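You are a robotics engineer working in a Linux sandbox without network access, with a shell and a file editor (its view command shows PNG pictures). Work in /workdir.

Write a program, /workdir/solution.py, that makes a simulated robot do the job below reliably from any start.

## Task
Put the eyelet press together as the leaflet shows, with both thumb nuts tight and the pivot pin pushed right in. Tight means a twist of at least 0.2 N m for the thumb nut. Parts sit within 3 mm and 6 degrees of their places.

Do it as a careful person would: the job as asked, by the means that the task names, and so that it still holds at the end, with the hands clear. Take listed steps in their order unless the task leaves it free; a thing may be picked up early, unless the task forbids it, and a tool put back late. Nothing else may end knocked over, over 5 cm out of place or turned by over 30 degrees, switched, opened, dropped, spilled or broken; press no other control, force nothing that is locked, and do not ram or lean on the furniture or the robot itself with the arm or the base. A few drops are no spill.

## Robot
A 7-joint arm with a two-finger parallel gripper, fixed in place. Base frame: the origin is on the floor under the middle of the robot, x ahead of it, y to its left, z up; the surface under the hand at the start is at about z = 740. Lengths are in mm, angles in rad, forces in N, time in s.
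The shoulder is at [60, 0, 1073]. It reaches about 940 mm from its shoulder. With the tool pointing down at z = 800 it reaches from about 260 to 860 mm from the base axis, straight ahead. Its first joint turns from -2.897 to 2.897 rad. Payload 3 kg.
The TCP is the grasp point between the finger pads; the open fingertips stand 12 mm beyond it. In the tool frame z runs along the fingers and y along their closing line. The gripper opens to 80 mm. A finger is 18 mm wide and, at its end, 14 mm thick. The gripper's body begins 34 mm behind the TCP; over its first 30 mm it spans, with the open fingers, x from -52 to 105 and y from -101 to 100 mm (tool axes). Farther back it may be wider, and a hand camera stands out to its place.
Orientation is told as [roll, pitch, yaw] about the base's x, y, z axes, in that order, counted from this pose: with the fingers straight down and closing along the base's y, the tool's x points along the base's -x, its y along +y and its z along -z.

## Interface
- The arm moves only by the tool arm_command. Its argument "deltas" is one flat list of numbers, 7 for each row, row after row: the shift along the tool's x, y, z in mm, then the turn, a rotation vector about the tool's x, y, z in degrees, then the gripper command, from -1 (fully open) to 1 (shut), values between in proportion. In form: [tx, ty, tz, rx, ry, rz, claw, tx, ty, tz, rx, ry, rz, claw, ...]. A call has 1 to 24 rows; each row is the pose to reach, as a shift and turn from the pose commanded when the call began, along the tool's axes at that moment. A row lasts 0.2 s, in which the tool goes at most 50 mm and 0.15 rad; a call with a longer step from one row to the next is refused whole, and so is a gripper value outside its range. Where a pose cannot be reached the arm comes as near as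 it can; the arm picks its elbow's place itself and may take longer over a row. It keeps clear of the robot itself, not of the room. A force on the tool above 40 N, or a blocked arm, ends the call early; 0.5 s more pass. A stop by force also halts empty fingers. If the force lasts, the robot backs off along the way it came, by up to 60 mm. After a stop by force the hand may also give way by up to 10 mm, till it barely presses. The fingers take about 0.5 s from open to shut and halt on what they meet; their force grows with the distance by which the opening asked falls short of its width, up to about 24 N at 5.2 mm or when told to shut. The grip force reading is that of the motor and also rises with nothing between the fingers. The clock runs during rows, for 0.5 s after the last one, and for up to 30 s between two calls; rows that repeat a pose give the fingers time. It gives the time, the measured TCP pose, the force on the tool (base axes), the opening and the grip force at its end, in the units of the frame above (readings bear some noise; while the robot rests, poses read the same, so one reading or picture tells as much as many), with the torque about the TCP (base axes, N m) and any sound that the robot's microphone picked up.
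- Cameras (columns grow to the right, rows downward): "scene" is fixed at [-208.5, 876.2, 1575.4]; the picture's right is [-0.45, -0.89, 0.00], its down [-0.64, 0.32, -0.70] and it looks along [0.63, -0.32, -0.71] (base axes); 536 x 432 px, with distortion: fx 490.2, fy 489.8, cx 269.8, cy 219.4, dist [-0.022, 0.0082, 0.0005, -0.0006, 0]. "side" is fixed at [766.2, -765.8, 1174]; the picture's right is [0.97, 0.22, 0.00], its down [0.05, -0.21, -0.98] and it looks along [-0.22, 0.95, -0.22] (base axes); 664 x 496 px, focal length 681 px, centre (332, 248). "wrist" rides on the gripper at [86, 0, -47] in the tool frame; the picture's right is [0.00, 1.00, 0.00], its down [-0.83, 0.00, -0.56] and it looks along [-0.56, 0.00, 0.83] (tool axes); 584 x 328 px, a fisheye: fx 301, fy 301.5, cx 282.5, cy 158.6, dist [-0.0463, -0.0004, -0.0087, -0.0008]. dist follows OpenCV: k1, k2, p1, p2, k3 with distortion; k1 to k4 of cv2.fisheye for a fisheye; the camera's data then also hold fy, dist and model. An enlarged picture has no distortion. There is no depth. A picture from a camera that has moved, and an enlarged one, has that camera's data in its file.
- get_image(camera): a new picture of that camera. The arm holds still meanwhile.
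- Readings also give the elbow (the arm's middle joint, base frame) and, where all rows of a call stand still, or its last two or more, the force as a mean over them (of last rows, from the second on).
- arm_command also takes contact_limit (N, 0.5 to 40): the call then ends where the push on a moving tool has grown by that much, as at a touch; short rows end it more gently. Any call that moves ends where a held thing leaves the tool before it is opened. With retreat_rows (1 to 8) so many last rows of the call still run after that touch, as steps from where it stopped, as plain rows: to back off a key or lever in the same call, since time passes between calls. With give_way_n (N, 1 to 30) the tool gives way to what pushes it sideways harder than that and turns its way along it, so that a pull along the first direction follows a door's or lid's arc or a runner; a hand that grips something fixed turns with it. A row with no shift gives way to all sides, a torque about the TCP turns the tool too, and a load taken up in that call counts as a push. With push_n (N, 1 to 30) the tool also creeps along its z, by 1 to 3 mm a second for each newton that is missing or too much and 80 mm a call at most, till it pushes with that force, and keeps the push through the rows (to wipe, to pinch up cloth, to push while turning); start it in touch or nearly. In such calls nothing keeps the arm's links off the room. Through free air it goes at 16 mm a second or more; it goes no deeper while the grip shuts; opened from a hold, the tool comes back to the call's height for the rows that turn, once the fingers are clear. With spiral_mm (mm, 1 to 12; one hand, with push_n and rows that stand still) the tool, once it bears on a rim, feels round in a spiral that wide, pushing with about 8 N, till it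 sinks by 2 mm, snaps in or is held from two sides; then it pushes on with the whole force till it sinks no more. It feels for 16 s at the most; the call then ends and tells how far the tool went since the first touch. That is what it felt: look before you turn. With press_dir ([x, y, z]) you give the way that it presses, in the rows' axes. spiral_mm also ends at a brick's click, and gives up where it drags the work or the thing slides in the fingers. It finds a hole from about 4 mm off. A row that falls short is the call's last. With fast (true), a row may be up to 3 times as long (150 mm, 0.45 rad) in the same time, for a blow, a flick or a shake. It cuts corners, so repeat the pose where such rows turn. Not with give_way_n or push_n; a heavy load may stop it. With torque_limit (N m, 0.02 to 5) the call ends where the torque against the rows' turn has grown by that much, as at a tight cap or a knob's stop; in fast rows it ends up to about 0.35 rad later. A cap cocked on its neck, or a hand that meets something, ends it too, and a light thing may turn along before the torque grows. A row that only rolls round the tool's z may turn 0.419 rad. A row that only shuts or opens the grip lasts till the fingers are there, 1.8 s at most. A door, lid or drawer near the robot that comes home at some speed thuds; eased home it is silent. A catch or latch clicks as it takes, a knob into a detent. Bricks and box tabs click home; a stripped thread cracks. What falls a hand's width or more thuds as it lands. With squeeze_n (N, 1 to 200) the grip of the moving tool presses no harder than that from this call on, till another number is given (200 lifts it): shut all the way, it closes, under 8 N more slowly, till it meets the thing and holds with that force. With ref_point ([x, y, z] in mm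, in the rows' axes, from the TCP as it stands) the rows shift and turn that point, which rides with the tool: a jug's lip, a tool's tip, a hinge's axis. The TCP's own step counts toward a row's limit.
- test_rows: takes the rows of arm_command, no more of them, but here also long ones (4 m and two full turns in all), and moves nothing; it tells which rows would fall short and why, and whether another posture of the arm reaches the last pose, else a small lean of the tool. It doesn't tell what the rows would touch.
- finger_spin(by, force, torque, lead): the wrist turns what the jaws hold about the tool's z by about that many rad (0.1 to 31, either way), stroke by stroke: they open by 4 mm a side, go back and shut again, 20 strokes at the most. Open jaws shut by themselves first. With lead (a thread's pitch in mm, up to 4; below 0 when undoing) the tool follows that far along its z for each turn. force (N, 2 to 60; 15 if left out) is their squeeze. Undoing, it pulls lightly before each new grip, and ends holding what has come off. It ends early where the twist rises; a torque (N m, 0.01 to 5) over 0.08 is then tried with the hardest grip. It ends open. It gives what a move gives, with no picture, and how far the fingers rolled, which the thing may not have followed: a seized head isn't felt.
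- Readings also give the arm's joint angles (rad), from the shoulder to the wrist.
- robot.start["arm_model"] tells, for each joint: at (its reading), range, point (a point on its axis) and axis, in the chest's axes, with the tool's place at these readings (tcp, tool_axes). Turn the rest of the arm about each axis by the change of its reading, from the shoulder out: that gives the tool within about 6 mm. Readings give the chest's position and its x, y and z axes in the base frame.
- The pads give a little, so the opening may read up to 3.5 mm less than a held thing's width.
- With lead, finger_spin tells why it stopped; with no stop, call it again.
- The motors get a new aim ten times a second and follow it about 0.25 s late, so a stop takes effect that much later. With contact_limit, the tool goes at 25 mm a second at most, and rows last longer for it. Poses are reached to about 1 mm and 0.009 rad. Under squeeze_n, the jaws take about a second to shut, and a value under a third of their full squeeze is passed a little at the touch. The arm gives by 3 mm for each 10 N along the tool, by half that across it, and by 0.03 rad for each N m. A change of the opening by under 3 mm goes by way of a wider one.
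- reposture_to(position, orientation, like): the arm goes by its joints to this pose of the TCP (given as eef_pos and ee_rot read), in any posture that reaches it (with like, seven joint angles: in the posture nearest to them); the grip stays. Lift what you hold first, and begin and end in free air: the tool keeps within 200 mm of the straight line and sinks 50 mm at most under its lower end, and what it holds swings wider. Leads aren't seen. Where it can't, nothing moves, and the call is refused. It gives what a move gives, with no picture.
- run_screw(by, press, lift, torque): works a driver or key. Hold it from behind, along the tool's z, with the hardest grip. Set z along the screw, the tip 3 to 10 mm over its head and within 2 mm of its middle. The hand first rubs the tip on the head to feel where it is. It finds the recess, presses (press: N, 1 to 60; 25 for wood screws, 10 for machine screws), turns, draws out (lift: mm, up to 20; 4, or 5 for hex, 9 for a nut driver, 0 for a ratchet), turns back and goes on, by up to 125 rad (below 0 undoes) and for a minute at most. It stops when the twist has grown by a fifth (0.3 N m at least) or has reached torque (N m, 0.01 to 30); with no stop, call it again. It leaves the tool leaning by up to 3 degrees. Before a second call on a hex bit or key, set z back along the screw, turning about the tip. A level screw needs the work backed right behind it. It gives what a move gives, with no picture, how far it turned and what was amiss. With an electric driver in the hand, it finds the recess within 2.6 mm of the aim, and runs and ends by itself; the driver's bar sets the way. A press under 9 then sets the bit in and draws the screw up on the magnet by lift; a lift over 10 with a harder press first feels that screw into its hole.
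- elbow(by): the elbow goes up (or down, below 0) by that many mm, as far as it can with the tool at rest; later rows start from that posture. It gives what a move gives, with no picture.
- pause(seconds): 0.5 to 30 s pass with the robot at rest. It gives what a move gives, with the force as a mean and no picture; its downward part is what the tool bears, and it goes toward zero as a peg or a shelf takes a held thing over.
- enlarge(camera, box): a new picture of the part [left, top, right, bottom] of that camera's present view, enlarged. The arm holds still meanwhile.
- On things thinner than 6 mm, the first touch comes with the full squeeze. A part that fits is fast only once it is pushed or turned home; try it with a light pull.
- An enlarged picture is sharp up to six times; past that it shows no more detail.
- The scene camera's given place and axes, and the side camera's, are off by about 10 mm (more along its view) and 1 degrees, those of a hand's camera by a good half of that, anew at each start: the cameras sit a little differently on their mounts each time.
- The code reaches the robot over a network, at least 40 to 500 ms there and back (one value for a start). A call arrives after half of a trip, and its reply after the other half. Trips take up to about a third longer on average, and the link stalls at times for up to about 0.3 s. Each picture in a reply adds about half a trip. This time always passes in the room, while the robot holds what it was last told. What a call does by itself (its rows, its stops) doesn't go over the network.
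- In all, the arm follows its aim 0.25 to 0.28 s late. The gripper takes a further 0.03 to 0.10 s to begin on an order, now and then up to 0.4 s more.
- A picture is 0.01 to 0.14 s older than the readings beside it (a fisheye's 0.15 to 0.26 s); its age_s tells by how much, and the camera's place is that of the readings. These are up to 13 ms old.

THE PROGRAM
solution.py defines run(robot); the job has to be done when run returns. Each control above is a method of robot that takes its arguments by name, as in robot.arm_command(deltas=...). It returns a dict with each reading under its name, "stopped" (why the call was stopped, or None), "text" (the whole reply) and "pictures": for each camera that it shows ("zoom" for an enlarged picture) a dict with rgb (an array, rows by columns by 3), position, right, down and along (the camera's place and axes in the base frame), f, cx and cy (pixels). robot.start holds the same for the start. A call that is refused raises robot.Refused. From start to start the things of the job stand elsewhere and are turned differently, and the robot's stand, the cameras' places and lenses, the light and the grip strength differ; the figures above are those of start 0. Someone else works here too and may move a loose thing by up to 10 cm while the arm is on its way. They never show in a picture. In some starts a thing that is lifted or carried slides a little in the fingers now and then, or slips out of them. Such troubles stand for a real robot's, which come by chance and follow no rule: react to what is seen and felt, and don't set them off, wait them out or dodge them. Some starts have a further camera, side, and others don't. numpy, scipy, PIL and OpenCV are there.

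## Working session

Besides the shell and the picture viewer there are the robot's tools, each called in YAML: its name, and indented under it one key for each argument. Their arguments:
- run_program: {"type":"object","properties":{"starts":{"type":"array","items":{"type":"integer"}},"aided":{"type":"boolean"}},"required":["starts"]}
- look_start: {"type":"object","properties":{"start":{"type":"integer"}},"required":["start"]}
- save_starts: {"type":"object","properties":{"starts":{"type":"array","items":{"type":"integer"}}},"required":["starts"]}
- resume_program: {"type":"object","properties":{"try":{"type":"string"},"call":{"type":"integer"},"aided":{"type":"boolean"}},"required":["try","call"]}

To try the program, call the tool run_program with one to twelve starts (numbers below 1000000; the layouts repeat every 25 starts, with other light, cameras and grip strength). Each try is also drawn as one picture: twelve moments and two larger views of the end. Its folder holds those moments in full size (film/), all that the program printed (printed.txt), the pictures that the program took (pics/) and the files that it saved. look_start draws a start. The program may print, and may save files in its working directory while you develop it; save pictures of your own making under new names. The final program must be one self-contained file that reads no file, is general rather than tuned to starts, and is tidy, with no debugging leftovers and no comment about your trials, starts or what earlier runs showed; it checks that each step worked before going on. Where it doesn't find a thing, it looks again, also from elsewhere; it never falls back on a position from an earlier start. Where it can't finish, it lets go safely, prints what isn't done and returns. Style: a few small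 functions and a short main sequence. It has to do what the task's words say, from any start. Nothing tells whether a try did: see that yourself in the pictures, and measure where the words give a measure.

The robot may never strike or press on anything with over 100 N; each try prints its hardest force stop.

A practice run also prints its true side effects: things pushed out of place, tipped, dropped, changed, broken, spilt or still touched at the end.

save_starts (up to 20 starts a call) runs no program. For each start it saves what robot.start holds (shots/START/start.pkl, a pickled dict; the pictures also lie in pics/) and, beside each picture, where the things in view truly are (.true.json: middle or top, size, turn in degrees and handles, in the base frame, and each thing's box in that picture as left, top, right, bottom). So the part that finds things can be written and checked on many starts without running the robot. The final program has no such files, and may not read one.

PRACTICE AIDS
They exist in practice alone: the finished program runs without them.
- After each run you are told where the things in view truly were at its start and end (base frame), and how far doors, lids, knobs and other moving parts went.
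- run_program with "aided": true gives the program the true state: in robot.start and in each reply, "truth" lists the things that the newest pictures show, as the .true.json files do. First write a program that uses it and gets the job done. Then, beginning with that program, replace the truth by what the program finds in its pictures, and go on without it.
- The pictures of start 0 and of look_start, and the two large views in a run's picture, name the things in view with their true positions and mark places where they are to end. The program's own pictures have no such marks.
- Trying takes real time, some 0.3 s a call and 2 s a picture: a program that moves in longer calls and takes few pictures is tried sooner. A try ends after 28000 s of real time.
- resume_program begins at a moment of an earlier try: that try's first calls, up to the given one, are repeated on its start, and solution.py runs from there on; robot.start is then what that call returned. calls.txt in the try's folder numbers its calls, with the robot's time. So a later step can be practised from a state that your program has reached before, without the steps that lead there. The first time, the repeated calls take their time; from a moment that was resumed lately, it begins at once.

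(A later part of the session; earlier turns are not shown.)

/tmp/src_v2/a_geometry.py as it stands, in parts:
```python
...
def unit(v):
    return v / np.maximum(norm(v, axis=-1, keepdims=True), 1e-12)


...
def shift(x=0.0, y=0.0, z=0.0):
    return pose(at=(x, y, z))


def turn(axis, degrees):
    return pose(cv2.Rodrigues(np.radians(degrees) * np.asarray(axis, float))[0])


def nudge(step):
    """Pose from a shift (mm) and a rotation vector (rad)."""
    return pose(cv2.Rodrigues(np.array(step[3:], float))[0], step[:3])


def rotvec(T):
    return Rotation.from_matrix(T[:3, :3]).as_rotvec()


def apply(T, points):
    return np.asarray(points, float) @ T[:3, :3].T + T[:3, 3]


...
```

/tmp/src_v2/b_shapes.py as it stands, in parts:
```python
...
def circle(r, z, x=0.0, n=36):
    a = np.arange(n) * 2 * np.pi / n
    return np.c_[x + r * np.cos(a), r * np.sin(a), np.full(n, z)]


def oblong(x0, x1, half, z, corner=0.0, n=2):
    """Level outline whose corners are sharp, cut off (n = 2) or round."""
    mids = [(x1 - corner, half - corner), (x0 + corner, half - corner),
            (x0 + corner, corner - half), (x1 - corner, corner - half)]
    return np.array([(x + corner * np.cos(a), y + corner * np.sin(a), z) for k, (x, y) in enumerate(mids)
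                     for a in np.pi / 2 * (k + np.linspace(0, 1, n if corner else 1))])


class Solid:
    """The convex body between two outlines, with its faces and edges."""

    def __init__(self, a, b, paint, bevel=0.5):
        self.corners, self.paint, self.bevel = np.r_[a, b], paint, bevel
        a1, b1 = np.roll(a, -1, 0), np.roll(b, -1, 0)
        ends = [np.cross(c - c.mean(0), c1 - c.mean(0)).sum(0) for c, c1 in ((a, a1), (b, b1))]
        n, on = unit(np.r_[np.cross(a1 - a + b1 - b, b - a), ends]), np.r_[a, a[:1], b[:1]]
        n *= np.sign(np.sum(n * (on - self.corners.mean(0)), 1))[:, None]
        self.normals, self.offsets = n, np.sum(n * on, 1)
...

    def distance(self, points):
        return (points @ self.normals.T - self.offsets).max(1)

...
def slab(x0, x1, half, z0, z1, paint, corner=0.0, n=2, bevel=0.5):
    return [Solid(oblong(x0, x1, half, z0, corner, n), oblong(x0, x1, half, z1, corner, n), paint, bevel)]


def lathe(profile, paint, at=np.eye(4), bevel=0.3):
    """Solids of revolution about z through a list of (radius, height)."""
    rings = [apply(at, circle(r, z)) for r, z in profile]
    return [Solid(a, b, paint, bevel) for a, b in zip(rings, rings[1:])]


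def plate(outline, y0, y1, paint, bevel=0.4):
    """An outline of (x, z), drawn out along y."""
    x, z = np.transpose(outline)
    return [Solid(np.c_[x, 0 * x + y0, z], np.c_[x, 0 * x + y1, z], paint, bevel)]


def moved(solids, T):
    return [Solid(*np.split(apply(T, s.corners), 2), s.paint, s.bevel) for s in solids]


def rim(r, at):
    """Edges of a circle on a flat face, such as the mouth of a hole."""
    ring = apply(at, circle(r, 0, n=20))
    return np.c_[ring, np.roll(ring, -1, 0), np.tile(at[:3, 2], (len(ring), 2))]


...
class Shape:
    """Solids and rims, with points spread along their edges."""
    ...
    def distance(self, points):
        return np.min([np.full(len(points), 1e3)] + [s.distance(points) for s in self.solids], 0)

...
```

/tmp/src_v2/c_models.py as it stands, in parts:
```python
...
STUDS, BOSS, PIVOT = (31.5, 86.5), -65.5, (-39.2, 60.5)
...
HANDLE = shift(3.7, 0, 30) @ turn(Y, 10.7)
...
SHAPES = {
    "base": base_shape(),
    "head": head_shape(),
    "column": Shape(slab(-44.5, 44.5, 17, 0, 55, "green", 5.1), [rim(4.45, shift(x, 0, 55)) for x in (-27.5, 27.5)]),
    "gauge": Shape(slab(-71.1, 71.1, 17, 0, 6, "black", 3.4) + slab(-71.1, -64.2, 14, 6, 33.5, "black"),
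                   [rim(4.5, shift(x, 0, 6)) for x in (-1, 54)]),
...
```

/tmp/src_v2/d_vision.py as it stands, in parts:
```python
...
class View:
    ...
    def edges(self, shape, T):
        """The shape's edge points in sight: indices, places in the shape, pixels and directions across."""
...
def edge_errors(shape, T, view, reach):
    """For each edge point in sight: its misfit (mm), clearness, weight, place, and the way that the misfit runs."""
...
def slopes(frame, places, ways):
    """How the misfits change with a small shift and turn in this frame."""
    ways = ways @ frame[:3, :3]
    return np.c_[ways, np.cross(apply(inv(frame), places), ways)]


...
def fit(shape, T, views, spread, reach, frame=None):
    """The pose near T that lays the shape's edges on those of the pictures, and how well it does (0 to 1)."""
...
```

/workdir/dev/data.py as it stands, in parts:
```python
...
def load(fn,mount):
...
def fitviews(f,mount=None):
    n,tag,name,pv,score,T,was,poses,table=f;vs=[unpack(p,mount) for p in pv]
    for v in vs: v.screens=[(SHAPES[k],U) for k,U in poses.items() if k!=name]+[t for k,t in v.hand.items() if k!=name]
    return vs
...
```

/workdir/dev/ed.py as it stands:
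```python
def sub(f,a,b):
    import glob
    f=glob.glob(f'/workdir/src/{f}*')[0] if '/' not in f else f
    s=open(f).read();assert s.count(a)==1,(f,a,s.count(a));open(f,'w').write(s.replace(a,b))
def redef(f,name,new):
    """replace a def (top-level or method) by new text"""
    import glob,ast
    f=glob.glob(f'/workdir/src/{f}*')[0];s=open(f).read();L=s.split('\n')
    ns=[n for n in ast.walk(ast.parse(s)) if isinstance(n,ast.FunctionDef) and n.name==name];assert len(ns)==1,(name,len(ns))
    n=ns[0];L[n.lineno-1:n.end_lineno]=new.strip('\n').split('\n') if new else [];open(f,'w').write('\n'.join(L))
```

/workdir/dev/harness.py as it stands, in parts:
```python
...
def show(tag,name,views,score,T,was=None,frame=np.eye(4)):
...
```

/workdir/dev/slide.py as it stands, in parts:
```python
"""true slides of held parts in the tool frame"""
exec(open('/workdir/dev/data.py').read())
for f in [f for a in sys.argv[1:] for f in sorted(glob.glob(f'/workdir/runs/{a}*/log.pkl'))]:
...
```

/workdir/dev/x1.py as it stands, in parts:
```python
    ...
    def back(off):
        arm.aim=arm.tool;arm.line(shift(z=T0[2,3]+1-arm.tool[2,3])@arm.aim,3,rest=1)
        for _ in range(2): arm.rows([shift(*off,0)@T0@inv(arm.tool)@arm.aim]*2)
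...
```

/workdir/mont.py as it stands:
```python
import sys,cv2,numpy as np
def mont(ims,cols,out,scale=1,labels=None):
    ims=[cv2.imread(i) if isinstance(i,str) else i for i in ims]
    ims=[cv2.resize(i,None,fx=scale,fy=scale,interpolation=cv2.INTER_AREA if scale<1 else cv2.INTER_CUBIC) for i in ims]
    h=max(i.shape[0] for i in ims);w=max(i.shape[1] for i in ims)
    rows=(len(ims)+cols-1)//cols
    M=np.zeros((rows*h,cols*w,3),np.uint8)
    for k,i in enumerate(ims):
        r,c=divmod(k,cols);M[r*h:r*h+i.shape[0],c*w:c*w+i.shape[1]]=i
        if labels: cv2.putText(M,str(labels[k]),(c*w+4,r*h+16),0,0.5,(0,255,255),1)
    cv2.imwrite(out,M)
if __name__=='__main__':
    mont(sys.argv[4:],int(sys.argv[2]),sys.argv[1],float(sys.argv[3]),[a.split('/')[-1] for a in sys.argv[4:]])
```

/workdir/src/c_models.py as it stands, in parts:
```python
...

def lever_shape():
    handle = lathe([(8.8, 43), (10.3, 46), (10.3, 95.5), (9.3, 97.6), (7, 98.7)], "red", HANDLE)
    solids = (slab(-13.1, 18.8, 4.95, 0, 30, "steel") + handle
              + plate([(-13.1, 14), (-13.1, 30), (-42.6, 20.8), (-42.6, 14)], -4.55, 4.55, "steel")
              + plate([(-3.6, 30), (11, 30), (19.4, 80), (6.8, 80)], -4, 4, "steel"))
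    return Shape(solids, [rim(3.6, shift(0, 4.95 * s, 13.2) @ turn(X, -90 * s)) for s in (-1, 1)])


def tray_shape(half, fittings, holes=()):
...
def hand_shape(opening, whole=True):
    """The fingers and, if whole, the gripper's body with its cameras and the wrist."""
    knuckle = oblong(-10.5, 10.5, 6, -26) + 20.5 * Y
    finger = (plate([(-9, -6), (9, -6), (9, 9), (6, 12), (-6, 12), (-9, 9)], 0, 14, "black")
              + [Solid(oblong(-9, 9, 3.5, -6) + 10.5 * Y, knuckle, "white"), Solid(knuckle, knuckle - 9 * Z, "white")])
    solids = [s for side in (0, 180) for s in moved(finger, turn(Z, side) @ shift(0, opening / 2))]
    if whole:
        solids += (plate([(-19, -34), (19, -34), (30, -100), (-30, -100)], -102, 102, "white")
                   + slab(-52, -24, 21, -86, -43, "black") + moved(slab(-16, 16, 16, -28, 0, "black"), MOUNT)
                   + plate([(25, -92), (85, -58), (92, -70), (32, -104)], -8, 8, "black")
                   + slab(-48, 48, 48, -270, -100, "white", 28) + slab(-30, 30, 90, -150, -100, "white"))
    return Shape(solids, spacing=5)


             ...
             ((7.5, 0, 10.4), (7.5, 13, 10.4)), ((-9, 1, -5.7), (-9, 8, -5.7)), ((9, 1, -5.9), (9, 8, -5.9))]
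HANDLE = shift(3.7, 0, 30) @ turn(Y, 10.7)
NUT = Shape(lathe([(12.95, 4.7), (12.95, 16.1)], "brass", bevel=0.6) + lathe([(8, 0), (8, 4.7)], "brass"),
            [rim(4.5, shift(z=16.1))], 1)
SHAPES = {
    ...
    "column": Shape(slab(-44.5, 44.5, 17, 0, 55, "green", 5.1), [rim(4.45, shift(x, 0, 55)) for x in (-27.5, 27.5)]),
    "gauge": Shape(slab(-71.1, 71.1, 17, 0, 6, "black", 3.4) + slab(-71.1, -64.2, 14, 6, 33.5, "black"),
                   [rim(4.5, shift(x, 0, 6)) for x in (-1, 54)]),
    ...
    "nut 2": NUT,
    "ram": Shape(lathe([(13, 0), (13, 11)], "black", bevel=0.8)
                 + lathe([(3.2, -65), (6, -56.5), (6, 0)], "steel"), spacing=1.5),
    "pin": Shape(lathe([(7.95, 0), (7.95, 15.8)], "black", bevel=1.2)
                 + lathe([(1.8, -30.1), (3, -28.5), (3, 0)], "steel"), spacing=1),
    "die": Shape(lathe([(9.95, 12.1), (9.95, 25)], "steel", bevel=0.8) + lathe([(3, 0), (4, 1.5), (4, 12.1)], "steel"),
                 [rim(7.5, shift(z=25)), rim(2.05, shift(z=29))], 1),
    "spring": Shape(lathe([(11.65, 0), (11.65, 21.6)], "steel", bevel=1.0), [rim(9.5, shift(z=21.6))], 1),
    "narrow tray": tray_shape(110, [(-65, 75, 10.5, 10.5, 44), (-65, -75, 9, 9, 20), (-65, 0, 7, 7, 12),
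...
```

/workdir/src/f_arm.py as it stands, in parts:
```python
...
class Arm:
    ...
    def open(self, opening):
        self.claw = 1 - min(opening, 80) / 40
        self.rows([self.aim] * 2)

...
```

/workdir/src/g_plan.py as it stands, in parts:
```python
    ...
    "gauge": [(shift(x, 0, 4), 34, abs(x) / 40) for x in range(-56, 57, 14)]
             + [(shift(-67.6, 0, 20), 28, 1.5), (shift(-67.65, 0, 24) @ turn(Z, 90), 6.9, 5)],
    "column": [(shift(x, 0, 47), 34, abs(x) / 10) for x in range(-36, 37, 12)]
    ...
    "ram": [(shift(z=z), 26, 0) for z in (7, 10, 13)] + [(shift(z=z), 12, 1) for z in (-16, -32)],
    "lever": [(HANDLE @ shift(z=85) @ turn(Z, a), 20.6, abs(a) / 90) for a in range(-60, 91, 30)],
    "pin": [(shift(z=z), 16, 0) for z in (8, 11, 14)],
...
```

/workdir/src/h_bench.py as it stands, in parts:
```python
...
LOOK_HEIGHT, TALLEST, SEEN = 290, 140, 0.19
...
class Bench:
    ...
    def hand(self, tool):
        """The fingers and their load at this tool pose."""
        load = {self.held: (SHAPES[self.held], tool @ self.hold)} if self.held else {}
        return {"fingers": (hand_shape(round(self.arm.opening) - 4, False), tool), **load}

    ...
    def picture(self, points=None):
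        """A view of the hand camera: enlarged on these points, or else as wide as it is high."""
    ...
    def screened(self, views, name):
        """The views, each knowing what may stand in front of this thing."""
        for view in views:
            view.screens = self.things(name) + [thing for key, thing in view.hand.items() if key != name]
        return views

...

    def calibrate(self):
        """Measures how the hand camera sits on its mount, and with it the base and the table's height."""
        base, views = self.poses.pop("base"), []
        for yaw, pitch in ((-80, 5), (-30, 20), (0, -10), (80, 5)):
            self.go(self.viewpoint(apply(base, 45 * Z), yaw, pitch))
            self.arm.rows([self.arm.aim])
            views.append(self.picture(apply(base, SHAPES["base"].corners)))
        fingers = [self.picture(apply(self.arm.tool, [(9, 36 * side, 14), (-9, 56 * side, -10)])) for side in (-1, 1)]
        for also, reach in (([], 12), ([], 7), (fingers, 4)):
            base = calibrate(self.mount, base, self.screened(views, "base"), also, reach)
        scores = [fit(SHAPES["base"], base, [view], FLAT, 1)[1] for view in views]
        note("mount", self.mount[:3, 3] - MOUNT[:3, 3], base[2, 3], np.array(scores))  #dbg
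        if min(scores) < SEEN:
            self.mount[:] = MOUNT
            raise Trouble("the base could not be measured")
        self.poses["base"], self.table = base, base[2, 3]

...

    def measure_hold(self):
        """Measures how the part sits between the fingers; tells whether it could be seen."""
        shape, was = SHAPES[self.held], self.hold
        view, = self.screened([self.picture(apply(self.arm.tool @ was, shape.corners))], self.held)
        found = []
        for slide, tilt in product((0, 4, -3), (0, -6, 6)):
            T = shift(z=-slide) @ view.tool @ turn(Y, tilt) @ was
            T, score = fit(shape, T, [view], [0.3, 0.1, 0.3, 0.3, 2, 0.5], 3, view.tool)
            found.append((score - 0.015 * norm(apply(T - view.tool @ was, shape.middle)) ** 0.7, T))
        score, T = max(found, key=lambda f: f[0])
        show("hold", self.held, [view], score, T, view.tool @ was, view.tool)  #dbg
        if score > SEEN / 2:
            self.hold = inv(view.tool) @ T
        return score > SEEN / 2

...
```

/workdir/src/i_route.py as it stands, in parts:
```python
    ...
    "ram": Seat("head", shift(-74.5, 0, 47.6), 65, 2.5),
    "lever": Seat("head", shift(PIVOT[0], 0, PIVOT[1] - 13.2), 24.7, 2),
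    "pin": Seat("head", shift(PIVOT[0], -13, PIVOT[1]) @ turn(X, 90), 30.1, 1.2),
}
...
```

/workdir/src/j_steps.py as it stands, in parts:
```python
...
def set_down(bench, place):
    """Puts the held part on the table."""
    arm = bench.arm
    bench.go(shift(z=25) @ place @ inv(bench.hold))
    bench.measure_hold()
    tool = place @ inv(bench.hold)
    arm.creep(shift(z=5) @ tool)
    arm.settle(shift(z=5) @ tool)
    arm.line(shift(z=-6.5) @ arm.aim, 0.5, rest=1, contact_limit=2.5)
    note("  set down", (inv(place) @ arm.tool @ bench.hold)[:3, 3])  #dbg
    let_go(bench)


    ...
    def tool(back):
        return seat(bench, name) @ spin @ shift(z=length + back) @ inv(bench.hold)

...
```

View /workdir/m.png

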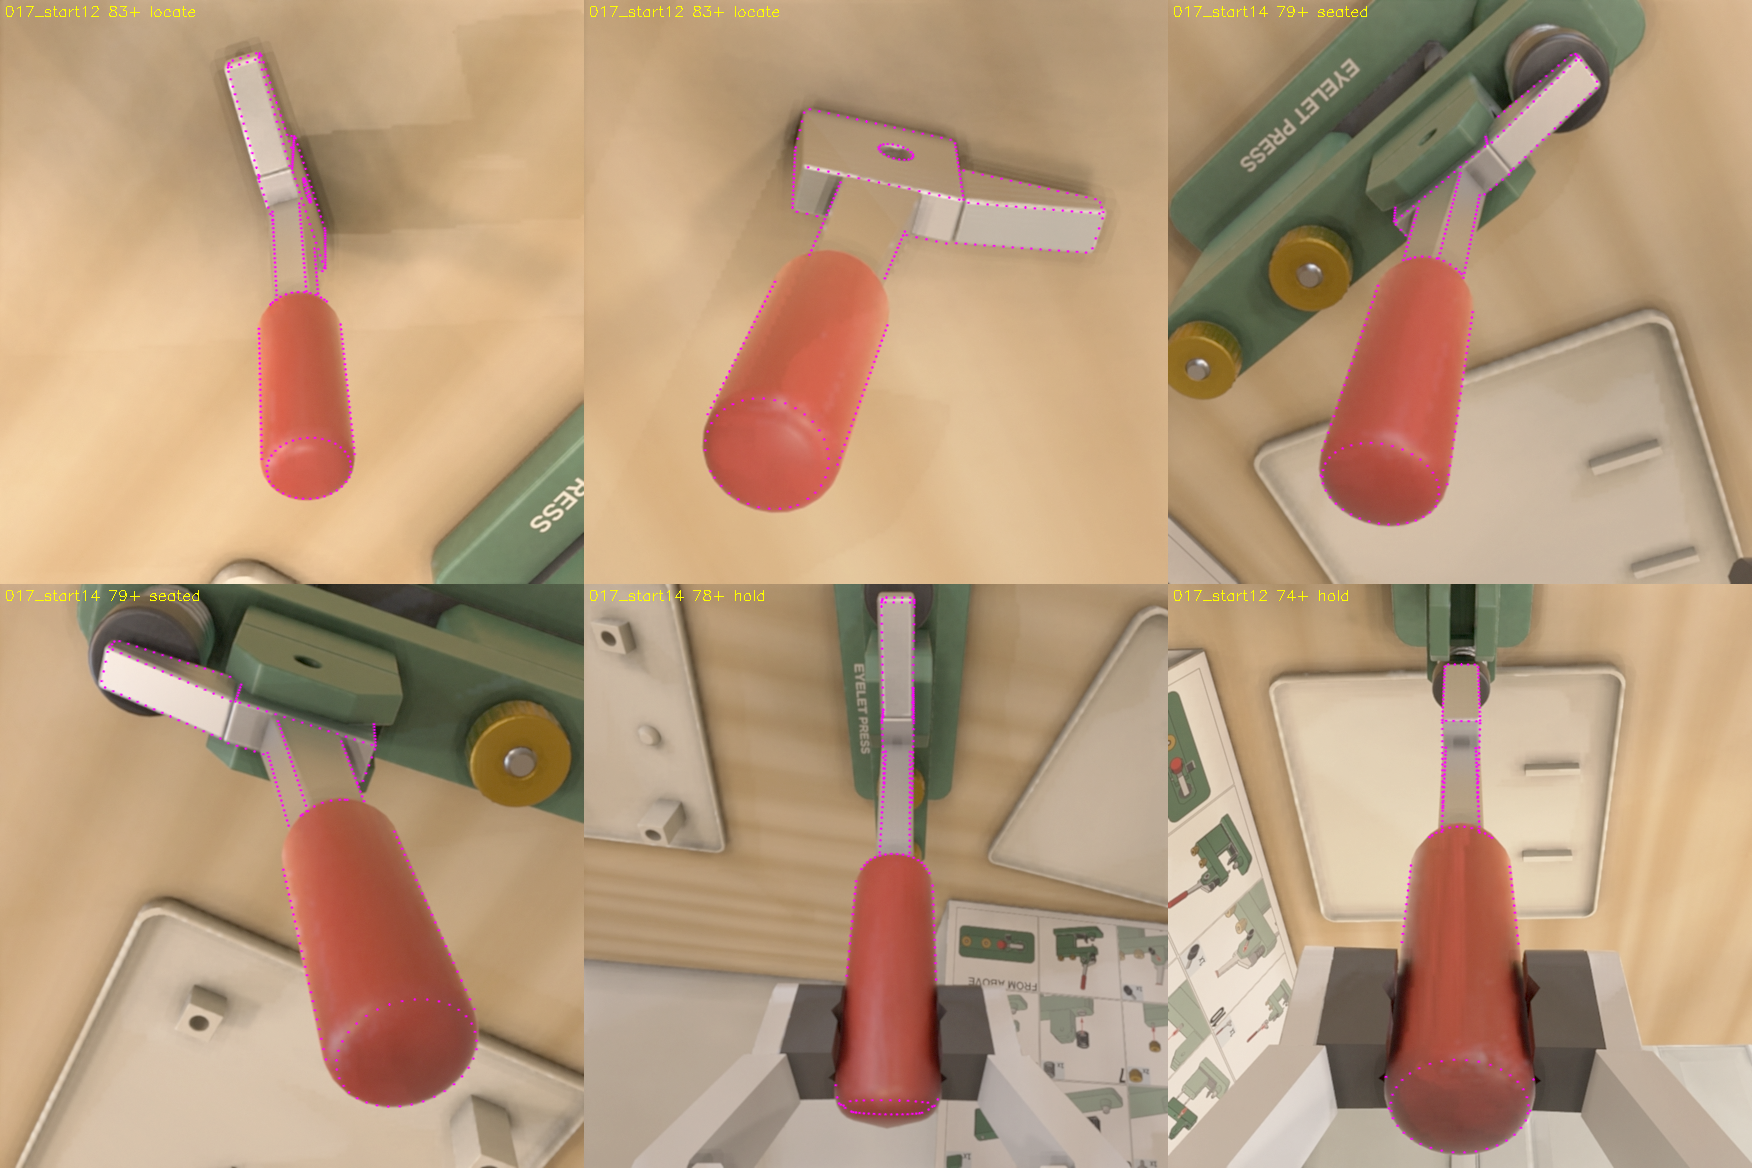

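```bash
cd /workdir && export OMP_NUM_THREADS=1 && python - <<'E'
exec(open('dev/ed.py').read())
s=open('src/b_shapes.py').read()
a=s.index('    """The convex body between two outlines');b=s.index('    def distance(self, points):\n        return (points @')
s=s[:a]+'''    """The convex body through a row of outlines, with its faces and edges."""

    def __init__(self, outlines, paint, bevel=0.5):
        self.outlines, self.corners, self.paint, self.bevel = np.array(outlines), np.concatenate(outlines), paint, bevel
        a, b = self.outlines, np.roll(outlines, -1, 1)
        ends = np.cross(a, b).sum(1, keepdims=True) + 0 * a
        n = unit(np.r_[ends[:1], np.cross((b - a)[:-1] + (b - a)[1:], a[1:] - a[:-1]), ends[-1:]])
        n *= np.sign(np.sum(n * (np.r_[a[:1], a] - self.corners.mean(0)), 2))[..., None]
        faces = slice(a.shape[1] - 1, 1 - a.shape[1])
        self.normals, self.offsets = np.concatenate(n)[faces], np.sum(n * np.r_[a[:1], a], 2).ravel()[faces]
        self.edges = np.concatenate([*np.dstack([a, b, n[:-1], n[1:]]),
                                     *np.dstack([a[:-1], a[1:], n[1:-1], np.roll(n[1:-1], 1, 1)])])

'''+s[b:]
s=s.replace('Solid(oblong(x0, x1, half, z0, corner, n), oblong(x0, x1, half, z1, corner, n), paint, bevel)','Solid([oblong(x0, x1, half, z, corner, n) for z in (z0, z1)], paint, bevel)')
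s=s.replace('''    """Solids of revolution about z through a list of (radius, height)."""
    rings = [apply(at, circle(r, z)) for r, z in profile]
    return [Solid(a, b, paint, bevel) for a, b in zip(rings, rings[1:])]''','''    """A solid of revolution about z through a list of (radius, height)."""
    return [Solid([apply(at, circle(r, z)) for r, z in profile], paint, bevel)]''')
s=s.replace('Solid(np.c_[x, 0 * x + y0, z], np.c_[x, 0 * x + y1, z], paint, bevel)','Solid([np.c_[x, 0 * x + y, z] for y in (y0, y1)], paint, bevel)')
s=s.replace('Solid(*np.split(apply(T, s.corners), 2), s.paint','Solid(apply(T, s.outlines), s.paint')
open('src/b_shapes.py','w').write(s)
sub('c_','[Solid(oblong(-9, 9, 3.5, -6) + 10.5 * Y, knuckle, "white"), Solid(knuckle, knuckle - 9 * Z, "white")]','[Solid([knuckle, end], "white") for end in (oblong(-9, 9, 3.5, -6) + 10.5 * Y, knuckle - 9 * Z)]')
E
cat > dev/pba.py <<'E'
"""pba.py NAME : fit a part's dimensions to all logged views"""
exec(open('/workdir/dev/data.py').read())
from types import SimpleNamespace as NS
def lever(p):
    H=shift(p.hx,0,30)@turn(Y,p.ha)
    handle=lathe([(p.r0,p.z0),(p.r1,p.z1),(p.r2,p.z2),(p.r3,p.z3),(p.r4,p.z4),(0.1,p.z5)],"red",H,0.05)
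    solids=(slab(-13.1,p.fx,p.w,0,p.fz,"steel")+handle+plate([(-13.1,p.nb),(-13.1,p.nt),(p.nx,p.nz),(p.nx,p.nb)],-p.nw,p.nw,"steel")
      +plate([(p.s0,p.fz),(p.s1,p.fz),(p.s2,80),(p.s3,80)],-p.sw,p.sw,"steel"))
    return Shape(solids,[rim(3.6,shift(p.px,p.w*s,p.pz)@turn(X,-90*s)) for s in (-1,1)])
def ram(p): return Shape(lathe([(p.r,0),(p.r,p.h)],"black",bevel=p.b)+lathe([(p.r0,p.z0),(p.r1,p.z1),(p.r1,0)],"steel"),spacing=1.5)
def pin(p): return Shape(lathe([(p.r,0),(p.r,p.h)],"black",bevel=p.b)+lathe([(p.r0,p.z0),(p.r1,p.z1),(p.r1,0)],"steel"),spacing=1)
def die(p): return Shape(lathe([(p.r,p.z),(p.r,p.h)],"steel",bevel=p.b)+lathe([(p.r0,0),(p.r1,1.5),(p.r1,p.z)],"steel"),[rim(p.c,shift(z=p.h)),rim(p.t,shift(z=p.tz))],1)
def nut(p): return Shape(lathe([(p.r,p.z),(p.r,p.h)],"brass",bevel=p.b)+lathe([(p.r1,0),(p.r1,p.z)],"brass"),[rim(p.c,shift(z=p.h))],1)
def spring(p): return Shape(lathe([(p.r,0),(p.r,p.h)],"steel",bevel=1.0),[rim(p.c,shift(z=p.cz))],1)
def gauge(p): return Shape(slab(-71.1,p.x,p.w,0,p.t,"black",p.c)+slab(p.f0,p.f1,p.fw,p.t,p.h,"black"),[rim(p.r,shift(x,0,p.t)) for x in (p.a,p.a+55)])
P=dict(lever=dict(hx=3.7,ha=10.7,r0=8.8,z0=42,r1=10.3,z1=45.5,r2=10.4,z2=93.5,r3=9.6,z3=96.6,r4=7.5,z4=98.3,z5=100.3,fx=18.8,w=4.95,fz=30,nb=14,nt=29.7,nx=-43.3,nz=20.8,nw=4.9,s0=-3.6,s1=11,s2=19.4,s3=6.8,sw=4.8,px=0,pz=13.2),
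 ram=dict(r=13,h=11,b=.8,r0=3.2,z0=-65,r1=6,z1=-56.5),pin=dict(r=7.95,h=15.8,b=1.2,r0=1.8,z0=-30.1,r1=3,z1=-28.5),
 die=dict(r=9.95,z=12.1,h=25,b=.8,r0=3,r1=4,c=7.5,t=2.05,tz=29),nut=dict(r=12.95,z=4.7,h=16.1,b=.6,r1=8,c=4.5),spring=dict(r=11.65,h=21.6,c=9.5,cz=21),
 gauge=dict(x=71.1,w=17,t=6,c=3.4,f0=-71.1,f1=-64.2,fw=14,h=33.5,r=4.5,a=-1))
def groups(name):
    G=[]
    for fn in sorted(glob.glob('/workdir/runs/01[57]*/log.pkl')):
        fits=[f for f in pickle.load(open(fn,'rb'))[2] if f[2].startswith(name)]
        for k,f in enumerate(fits):
            if f[1] in('locate','last','seated') and f[4]>0.22:
                for v in fitviews(f): G.append(NS(v=[v],T=f[5].copy(),sp=[1,1,.3,.1,.1,1] if abs(f[5][2,2])>.9995 else [1,1,.5,1,1,1],held=False))
            if f[1]=='hold' and fits[k-1][1]=='last':
                vs=fitviews(f);T=inv(vs[0].tool)@f[6]
                if k+1<len(fits) and fits[k+1][1]=='hold': vs+=fitviews(fits[k+1])
                for v in vs: v.screens=[(v.hand['fingers'][0],np.eye(4))];v.tool=np.eye(4)
                G.append(NS(v=vs,T=T,sp=[.15,.1,.15,.2,.15,.4],held=True))
    return G
for name in sys.argv[1:]:
    G=groups(name);keys=list(P[name]);p0=np.array(list(P[name].values()),float);p=p0.copy();mk=lambda p:globals()[name](NS(**dict(zip(keys,p))))
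    for g in G: g.sofar=np.zeros(6);g.fr=np.eye(4) if g.held else shift(*apply(g.T,mk(p).middle))
    for reach in (3,2.4,1.8,1.3,1.3,1,1,.8,.8,.7,.7):
        S=mk(p);Ss=[mk(p+1e-4*e) for e in np.eye(len(p))];H=np.zeros((len(p),)*2);b=np.zeros(len(p));back=[];sc=[]
        for g in G:
            rows=[]
            for v in g.v:
                e,c,w,pl,ways=edge_errors(S,g.T,v,reach);i=v.edges(S,g.T)[0]
                if not len(i): continue
                off=(apply(inv(g.T),pl)-S.points[i])/np.maximum(S.bevel[i],1e-9)[:,None]
                B=np.transpose([np.sum(((s.points[i]-S.points[i]+off*(s.bevel[i]-S.bevel[i])[:,None])/1e-4@g.T[:3,:3].T)*ways,1) if len(s.points)==len(S.points) else 0*e for s in Ss])
                rows.append((slopes(g.fr,pl,ways),B,e,c*w/(1+(e*2.5/reach)**2)**2*(4 if g.held else 1)))
            A,B,e,w=map(np.concatenate,zip(*rows));pr=(0.4/np.multiply(g.sp,[1,1,1,*np.radians([1,1,1])]))**2
            K=inv(A.T@(A*w[:,None])+np.diag(pr));AB=A.T@(B*w[:,None]);ga=A.T@(w*e)-pr*g.sofar
            H+=B.T@(B*w[:,None])-AB.T@K@AB;b+=B.T@(w*e)-AB.T@K@ga;back.append((K,AB,ga))
        dp=np.linalg.solve(H+2*np.eye(len(p)),b-2*(p-p0));p+=dp
        for g,(K,AB,ga) in zip(G,back):
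            s=K@(ga-AB@dp);g.sofar+=s;D=g.fr@nudge(s)@inv(g.fr);g.T=D@g.T;g.fr=D@g.fr
    print(name,len(G),{k:round(float(x),2) for k,x in zip(keys,p)})
    d=np.array([np.r_[g.sofar[:3],np.degrees(g.sofar[3:])] for g in G if g.held]);print('  holds',len(d),d.mean(0),d.std(0))
E
(python dev/pba.py lever ram pin > /tmp/a.txt 2>&1 &  python dev/pba.py die nut spring gauge > /tmp/b.txt 2>&1; wait); cat /tmp/a.txt /tmp/b.txt; free -g | head -2
```

```text
lever 62 {'hx': 4.3, 'ha': 10.05, 'r0': 8.86, 'z0': 42.65, 'r1': 10.43, 'z1': 46.57, 'r2': 10.46, 'z2': 93.64, 'r3': 10.22, 'z3': 96.69, 'r4': 7.22, 'z4': 98.74, 'z5': 100.48, 'fx': 18.65, 'w': 5.1, 'fz': 29.22, 'nb': 14.51, 'nt': 29.07, 'nx': -43.31, 'nz': 20.12, 'nw': 4.99, 's0': -4.95, 's1': 10.37, 's2': 18.46, 's3': 7.87, 'sw': 4.99, 'px': -0.22, 'pz': 13.93}
  holds 12 [-0.16  0.04 -0.19  0.04 -0.08 -0.08] [0.18 0.06 0.18 0.2  0.24 0.62]
ram 45 {'r': 12.95, 'h': 10.74, 'b': -0.0, 'r0': 3.96, 'z0': -64.82, 'r1': 6.0, 'z1': -56.12}
  holds 7 [-0.   -0.02 -0.14 -0.08 -0.01  0.18] [0.28 0.05 0.2  0.24 0.15 0.9 ]
pin 46 {'r': 7.95, 'h': 16.13, 'b': 1.56, 'r0': 1.8, 'z0': -29.96, 'r1': 2.98, 'z1': -28.39}
  holds 6 [-0.13 -0.03 -0.33  0.02 -0.04 -0.08] [0.13 0.03 0.15 0.02 0.04 0.16]
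die 62 {'r': 10.03, 'z': 12.5, 'h': 25.21, 'b': 1.02, 'r0': 2.4, 'r1': 3.91, 'c': 7.54, 't': 2.02, 'tz': 29.26}
  holds 10 [-0.18 -0.04 -0.28 -0.16 -0.09  0.04] [0.21 0.1  0.44 0.4  0.04 0.17]
nut 170 {'r': 13.13, 'z': 5.31, 'h': 16.46, 'b': 0.42, 'r1': 7.84, 'c': 4.44}
  holds 14 [-0.04 -0.02 -0.09  0.03  0.06 -0.  ] [0.22 0.05 0.56 0.05 0.13 0.02]
spring 46 {'r': 11.57, 'h': 20.9, 'c': 9.46, 'cz': 20.98}
  holds 8 [-0.41  0.02 -0.37  0.07 -0.1   0.01] [0.1  0.04 0.15 0.05 0.13 0.06]
gauge 65 {'x': 71.11, 'w': 17.01, 't': 5.97, 'c': 3.04, 'f0': -71.05, 'f1': -63.48, 'fw': 13.98, 'h': 34.07, 'r': 4.49, 'a': -1.09}
  holds 11 [-0.3  -0.01 -0.29 -0.03  0.04 -0.04] [0.25 0.04 0.21 0.11 0.14 0.26]
               total        used        free      shared  buff/cache   available
Mem:               3           0           3           0           0           3
```

```bash
cd /workdir && export OMP_NUM_THREADS=1 && python - <<'E'
exec(open('dev/ed.py').read())
redef('c_','lever_shape','''
def lever_shape():
    handle = [(8.9, 42.6), (10.45, 46.5), (10.45, 93.8), (10.1, 96.7), (7.2, 98.8), (0.1, 100.5)]
    solids = (slab(-13.1, 18.7, 5, 0, 29.2, "steel") + lathe(handle, "red", HANDLE, 0)
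              + plate([(-13.1, 14.5), (-13.1, 29.1), (-43.3, 20.1), (-43.3, 14.5)], -5, 5, "steel")
              + plate([(-4.9, 29.2), (10.4, 29.2), (18.5, 80), (7.9, 80)], -5, 5, "steel"))
    return Shape(solids, [rim(3.6, shift(-0.2, 5 * s, 13.9) @ turn(X, -90 * s)) for s in (-1, 1)])
''')
sub('c_','shift(3.7, 0, 30) @ turn(Y, 10.7)','shift(4.3, 0, 30) @ turn(Y, 10.05)')
sub('c_','''[(12.95, 4.7), (12.95, 16.1)], "brass", bevel=0.6) + lathe([(8, 0), (8, 4.7)], "brass"),
            [rim(4.5, shift(z=16.1))]''','''[(13.1, 5.1), (13.1, 16.3)], "brass", bevel=0.45) + lathe([(7.9, 0), (7.9, 5.1)], "brass"),
            [rim(4.45, shift(z=16.3))]''')
sub('c_','"black", 3.4) + slab(-71.1, -64.2, 14, 6, 33.5','"black", 3) + slab(-71.1, -63.5, 14, 6, 34')
sub('c_','[(13, 0), (13, 11)], "black", bevel=0.8','[(13, 0), (13, 10.9)], "black", bevel=0.4')
sub('c_','(3.2, -65), (6, -56.5)','(3.9, -64.9), (6, -56.1)')
sub('c_','(7.95, 15.8)], "black", bevel=1.2','(7.95, 16.1)], "black", bevel=1.5')
sub('c_','(1.8, -30.1), (3, -28.5)','(1.8, -30), (3, -28.4)')
sub('c_','''[(9.95, 12.1), (9.95, 25)], "steel", bevel=0.8) + lathe([(3, 0), (4, 1.5), (4, 12.1)], "steel"),
                 [rim(7.5, shift(z=25)), rim(2.05, shift(z=29))]''','''[(10, 12.4), (10, 25.1)], "steel", bevel=1) + lathe([(2.5, 0), (3.9, 1.5), (3.9, 12.4)], "steel"),
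                 [rim(7.5, shift(z=25.1)), rim(2, shift(z=29.1))]''')
sub('c_','[(11.65, 0), (11.65, 21.6)], "steel", bevel=1.0), [rim(9.5, shift(z=21.6))]','[(11.6, 0), (11.6, 21.3)], "steel", bevel=1), [rim(9.5, shift(z=21.3))]')
sub('g_','(shift(-67.6, 0, 20), 28, 1.5), (shift(-67.65, 0, 24) @ turn(Z, 90), 6.9, 5)','(shift(-67.3, 0, 20), 28, 1.5), (shift(-67.3, 0, 24) @ turn(Z, 90), 7.6, 5)')
sub('g_','turn(Z, a), 20.6,','turn(Z, a), 20.9,')
sub('i_','shift(PIVOT[0], 0, PIVOT[1] - 13.2), 24.7','shift(PIVOT[0], 0, 47), 25')
sub('i_','turn(X, 90), 30.1,','turn(X, 90), 30,')
sub('d_','''def calibrate(''','''def fit_held(shape, T, view):
    """(Score, pose) of a part between the fingers: near T, unless it has clearly slid or swung there."""
    found = []
    for drop, tilt, swing in [(0, 0, 0.15), *product((0, 3, 6, 10, -3), (0, -5, 5, -11, 11), [2])]:
        U = shift(z=-drop) @ view.tool @ turn(Y, tilt) @ inv(view.tool) @ T
        U, score = fit(shape, U, [view], [0.3, 0.1, 0.3, 0.3, swing, 0.5], 1.8 + swing, view.tool)
        found.append((score - 0.025 * swing - 0.002 * norm(apply(U - T, shape.corners), axis=1).max(), U))
    return max(found, key=lambda f: f[0])


def calibrate(''')
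redef('h_','measure_hold','''
    def measure_hold(self):
        """Measures how the part sits between the fingers; tells whether it could be seen."""
        shape = SHAPES[self.held]
        view, = self.screened([self.picture(apply(self.arm.tool @ self.hold, shape.corners))], self.held)
        score, T = fit_held(shape, view.tool @ self.hold, view)
        show("hold", self.held, [view], score, T, view.tool @ self.hold, view.tool)  #dbg
        if score > SEEN / 2:
            self.hold = inv(view.tool) @ T
        return score > SEEN / 2
''')
E
cat > dev/t17.py <<'E'
exec(open('/workdir/dev/data.py').read())
rng=np.random.default_rng(0)
R={}
for fn in sorted(glob.glob('/workdir/runs/017*/log.pkl')):
    fits=[f for f in pickle.load(open(fn,'rb'))[2] if f[1] in('hold','last')]
    for k,f in enumerate(fits):
        if f[1]=='hold' and fits[k-1][1]=='last' and f[2].split()[0] in sys.argv[1:]:
            S=SHAPES[f[2]];tip=np.array([0,0,S.corners[:,2].min()]);H=inv(f[3][0]['tool'])@f[6];row=''
            for g in [f]+[x for x in fits[k+1:k+2] if x[1]=='hold']:
                v=fitviews(g)[0];T=v.tool@H;s,U=fit_held(S,T,v)
                d=rng.uniform(2,8);a=rng.uniform(-7,7);s2,V=fit_held(S,v.tool@turn(Y,a)@inv(v.tool)@shift(z=d)@T,v)
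                row+=f" | {s:.2f} {(apply(U-T,tip)@T[:3,:3]).round(1)} {np.degrees(rotvec(U@inv(T)))@v.tool[:3,1]:.1f} slid: {norm(apply(V-U,tip)):.1f}"
            R.setdefault(f[2].split()[0],[]).append(fn.split('/')[-2][9:]+row)
for n,r in R.items(): print(n);print('\n'.join(r))
E
(python dev/t17.py lever ram pin > /tmp/a.txt 2>&1 &  python dev/t17.py die spring gauge > /tmp/b.txt 2>&1; wait); cat /tmp/a.txt /tmp/b.txt | sed 's/  */ /g'
```

```text
lever
0 | 0.33 [-1. 0.7 0.4] -0.2 slid: 0.5
0 | 0.38 [-0. 0.3 0.1] -0.0 slid: 0.2 | 0.42 [-0. 0.3 0.1] -0.0 slid: 0.5
0 | 0.41 [ 0.1 -0.5 0.2] 0.1 slid: 0.8 | 0.45 [ 0.1 -0.4 0.2] 0.1 slid: 1.0
1 | 0.34 [-0.3 0.6 0.3] 0.1 slid: 0.3 | 0.39 [-0.2 0.6 0.3] 0.1 slid: 0.2
12 | 0.40 [-0.4 -0.2 0.2] -0.1 slid: 1.0 | 0.43 [-0.3 -0.2 0.2] -0.1 slid: 1.3
12 | 0.40 [-0.8 0.4 0.3] -0.2 slid: 1.4 | 0.42 [-0.7 0.4 0.4] -0.2 slid: 1.8
12 | 0.39 [-0.2 0.3 0. ] -0.1 slid: 0.5 | 0.42 [-0.1 0.3 0.1] -0.1 slid: 0.9
12 | 0.39 [0.5 0.1 0.1] -0.1 slid: 0.4 | 0.46 [-0. 0. 0.4] 0.1 slid: 2.2
14 | 0.38 [ 0.1 0.3 -0. ] 0.0 slid: 1.3 | 0.45 [-0.1 0.3 0.1] 0.1 slid: 1.2
3 | 0.42 [-0.2 -0.2 0.3] 0.1 slid: 0.3 | 0.50 [-0.3 -0.3 0.5] 0.1 slid: 1.1
7 | 0.40 [0.5 0.7 0.1] -0.1 slid: 0.6 | 0.50 [0.4 0.6 0.3] -0.0 slid: 0.8
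ram
0 | 0.49 [0. 0.2 0.1] -0.0 slid: 1.4 | 0.49 [-0. 0.2 0.1] -0.0 slid: 1.0
1 | 0.47 [-3.1 0.2 0. ] 3.1 slid: 1.4 | 0.51 [-3. 0.3 0. ] 2.9 slid: 0.4
12 | 0.37 [ 4.1 -0.6 0.9] -2.9 slid: 2.2 | 0.39 [ 0. -0.5 -0.2] -0.0 slid: 4.3
14 | 0.48 [-0.2 0.7 -0.2] 0.0 slid: 0.8 | 0.48 [-0.2 0.7 -0.2] 0.0 slid: 1.0
3 | 0.57 [ 0.1 -1.4 0.2] -0.0 slid: 1.1 | 0.55 [ 0.1 -1.3 0.2] -0.0 slid: 0.3
7 | 0.58 [ 0. 1.6 -0.1] -0.0 slid: 0.1 | 0.60 [-0. 1.5 -0.1] -0.0 slid: 0.1
pin
0 | 0.64 [-0.1 0. 0.2] 0.0 slid: 0.5 | 0.64 [-0.1 0. 0.2] -0.0 slid: 2.2
1 | 0.62 [-0.2 -0.2 0.3] 0.0 slid: 0.1 | 0.55 [-0.2 -0.2 0.3] 0.0 slid: 0.6
12 | 0.59 [-0.3 0. 0.2] -0.0 slid: 0.3 | 0.60 [-0.2 0. 0.2] -0.0 slid: 0.6
14 | 0.52 [-0.2 0. 0.3] -0.0 slid: 0.7 | 0.50 [-0.2 -0. 0.3] -0.0 slid: 2.1
3 | 0.58 [-0.4 -0.3 0.3] -0.0 slid: 0.9 | 0.61 [-0.4 -0.3 0.3] -0.0 slid: 3.6
7 | 0.61 [-0.2 -0.2 0.1] -0.0 slid: 0.2 | 0.60 [-0.2 -0.1 0.1] -0.0 slid: 0.1
die
0 | 0.23 [0.1 0.1 0.7] -0.0 slid: 1.0 | 0.29 [0.1 0.2 0.7] -0.0 slid: 1.6
1 | 0.46 [ 0.2 -0.1 0.4] -0.0 slid: 0.7 | 0.46 [ 0.2 -0. 0.4] -0.0 slid: 0.4
12 | 0.47 [0.2 0. 0.6] -0.0 slid: 0.3 | 0.50 [0.2 0. 0.6] -0.0 slid: 0.6
14 | 0.41 [ 0.3 -0.1 0.7] -0.0 slid: 0.6 | 0.42 [ 0.3 -0.1 0.7] -0.0 slid: 0.6
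3 | 0.36 [ 0.1 -0. 0.3] 0.0 slid: 0.2 | 0.42 [0.1 0. 0.4] -0.0 slid: 0.5
7 | 0.43 [ 0.2 -0. 0.3] -0.0 slid: 0.4 | 0.48 [ 0.2 -0. 0.3] -0.0 slid: 0.2
gauge
0 | 0.27 [0.2 0.1 0.2] 0.1 slid: 0.5 | 0.28 [0.3 0.1 0.1] 0.1 slid: 0.5
1 | 0.41 [0.4 0.2 0.3] 0.2 slid: 0.2 | 0.40 [0.4 0.2 0.2] 0.2 slid: 0.2
12 | 0.34 [ 0.4 -0.6 0.2] 0.1 slid: 2.9 | 0.33 [ 0.4 -0.5 0.3] 0.1 slid: 0.2
14 | 0.47 [-0.3 0. -0.2] 0.0 slid: 0.1
14 | 0.28 [0.6 0.1 0.7] -0.0 slid: 0.4 | 0.28 [0.5 0.1 0.7] -0.0 slid: 0.8
3 | 0.24 [ 0.4 -0. 0.5] -0.0 slid: 0.9 | 0.24 [ 0.4 -0. 0.4] -0.0 slid: 1.4
7 | 0.21 [ 0.2 -0.1 0.4] -0.0 slid: 0.0 | 0.21 [ 0.2 -0.1 0.4] -0.0 slid: 2.2
spring
0 | 0.37 [ 0.9 0.1 -0.2] -2.9 slid: 2.7 | 0.42 [0.2 0.1 0. ] 0.0 slid: 0.6
1 | 0.38 [ 0. 0.1 -0.3] 0.0 slid: 3.0 | 0.42 [ 0. 0.1 -0.2] 0.0 slid: 0.9
12 | 0.36 [0.2 0. 0. ] 0.0 slid: 1.2 | 0.37 [0.1 0. 0. ] 0.0 slid: 1.0
14 | 0.33 [-0. 0.1 -0.3] 0.0 slid: 0.9 | 0.31 [-2. 0. 2.7] 7.1 slid: 0.9
3 | 0.31 [ 0. -0.1 0. ] -0.0 slid: 2.5 | 0.39 [-0.5 0. 2.2] -1.1 slid: 0.8
7 | 0.28 [ 0. -0. -0.1] 0.0 slid: 3.8 | 0.33 [-0.3 -0. 0.7] 1.4 slid: 0.7
7 | 0.29 [-0.1 -0. -0.1] -0.0 slid: 1.9 | 0.35 [ 0.1 -0. 2. ] -2.1 slid: 0.4
```

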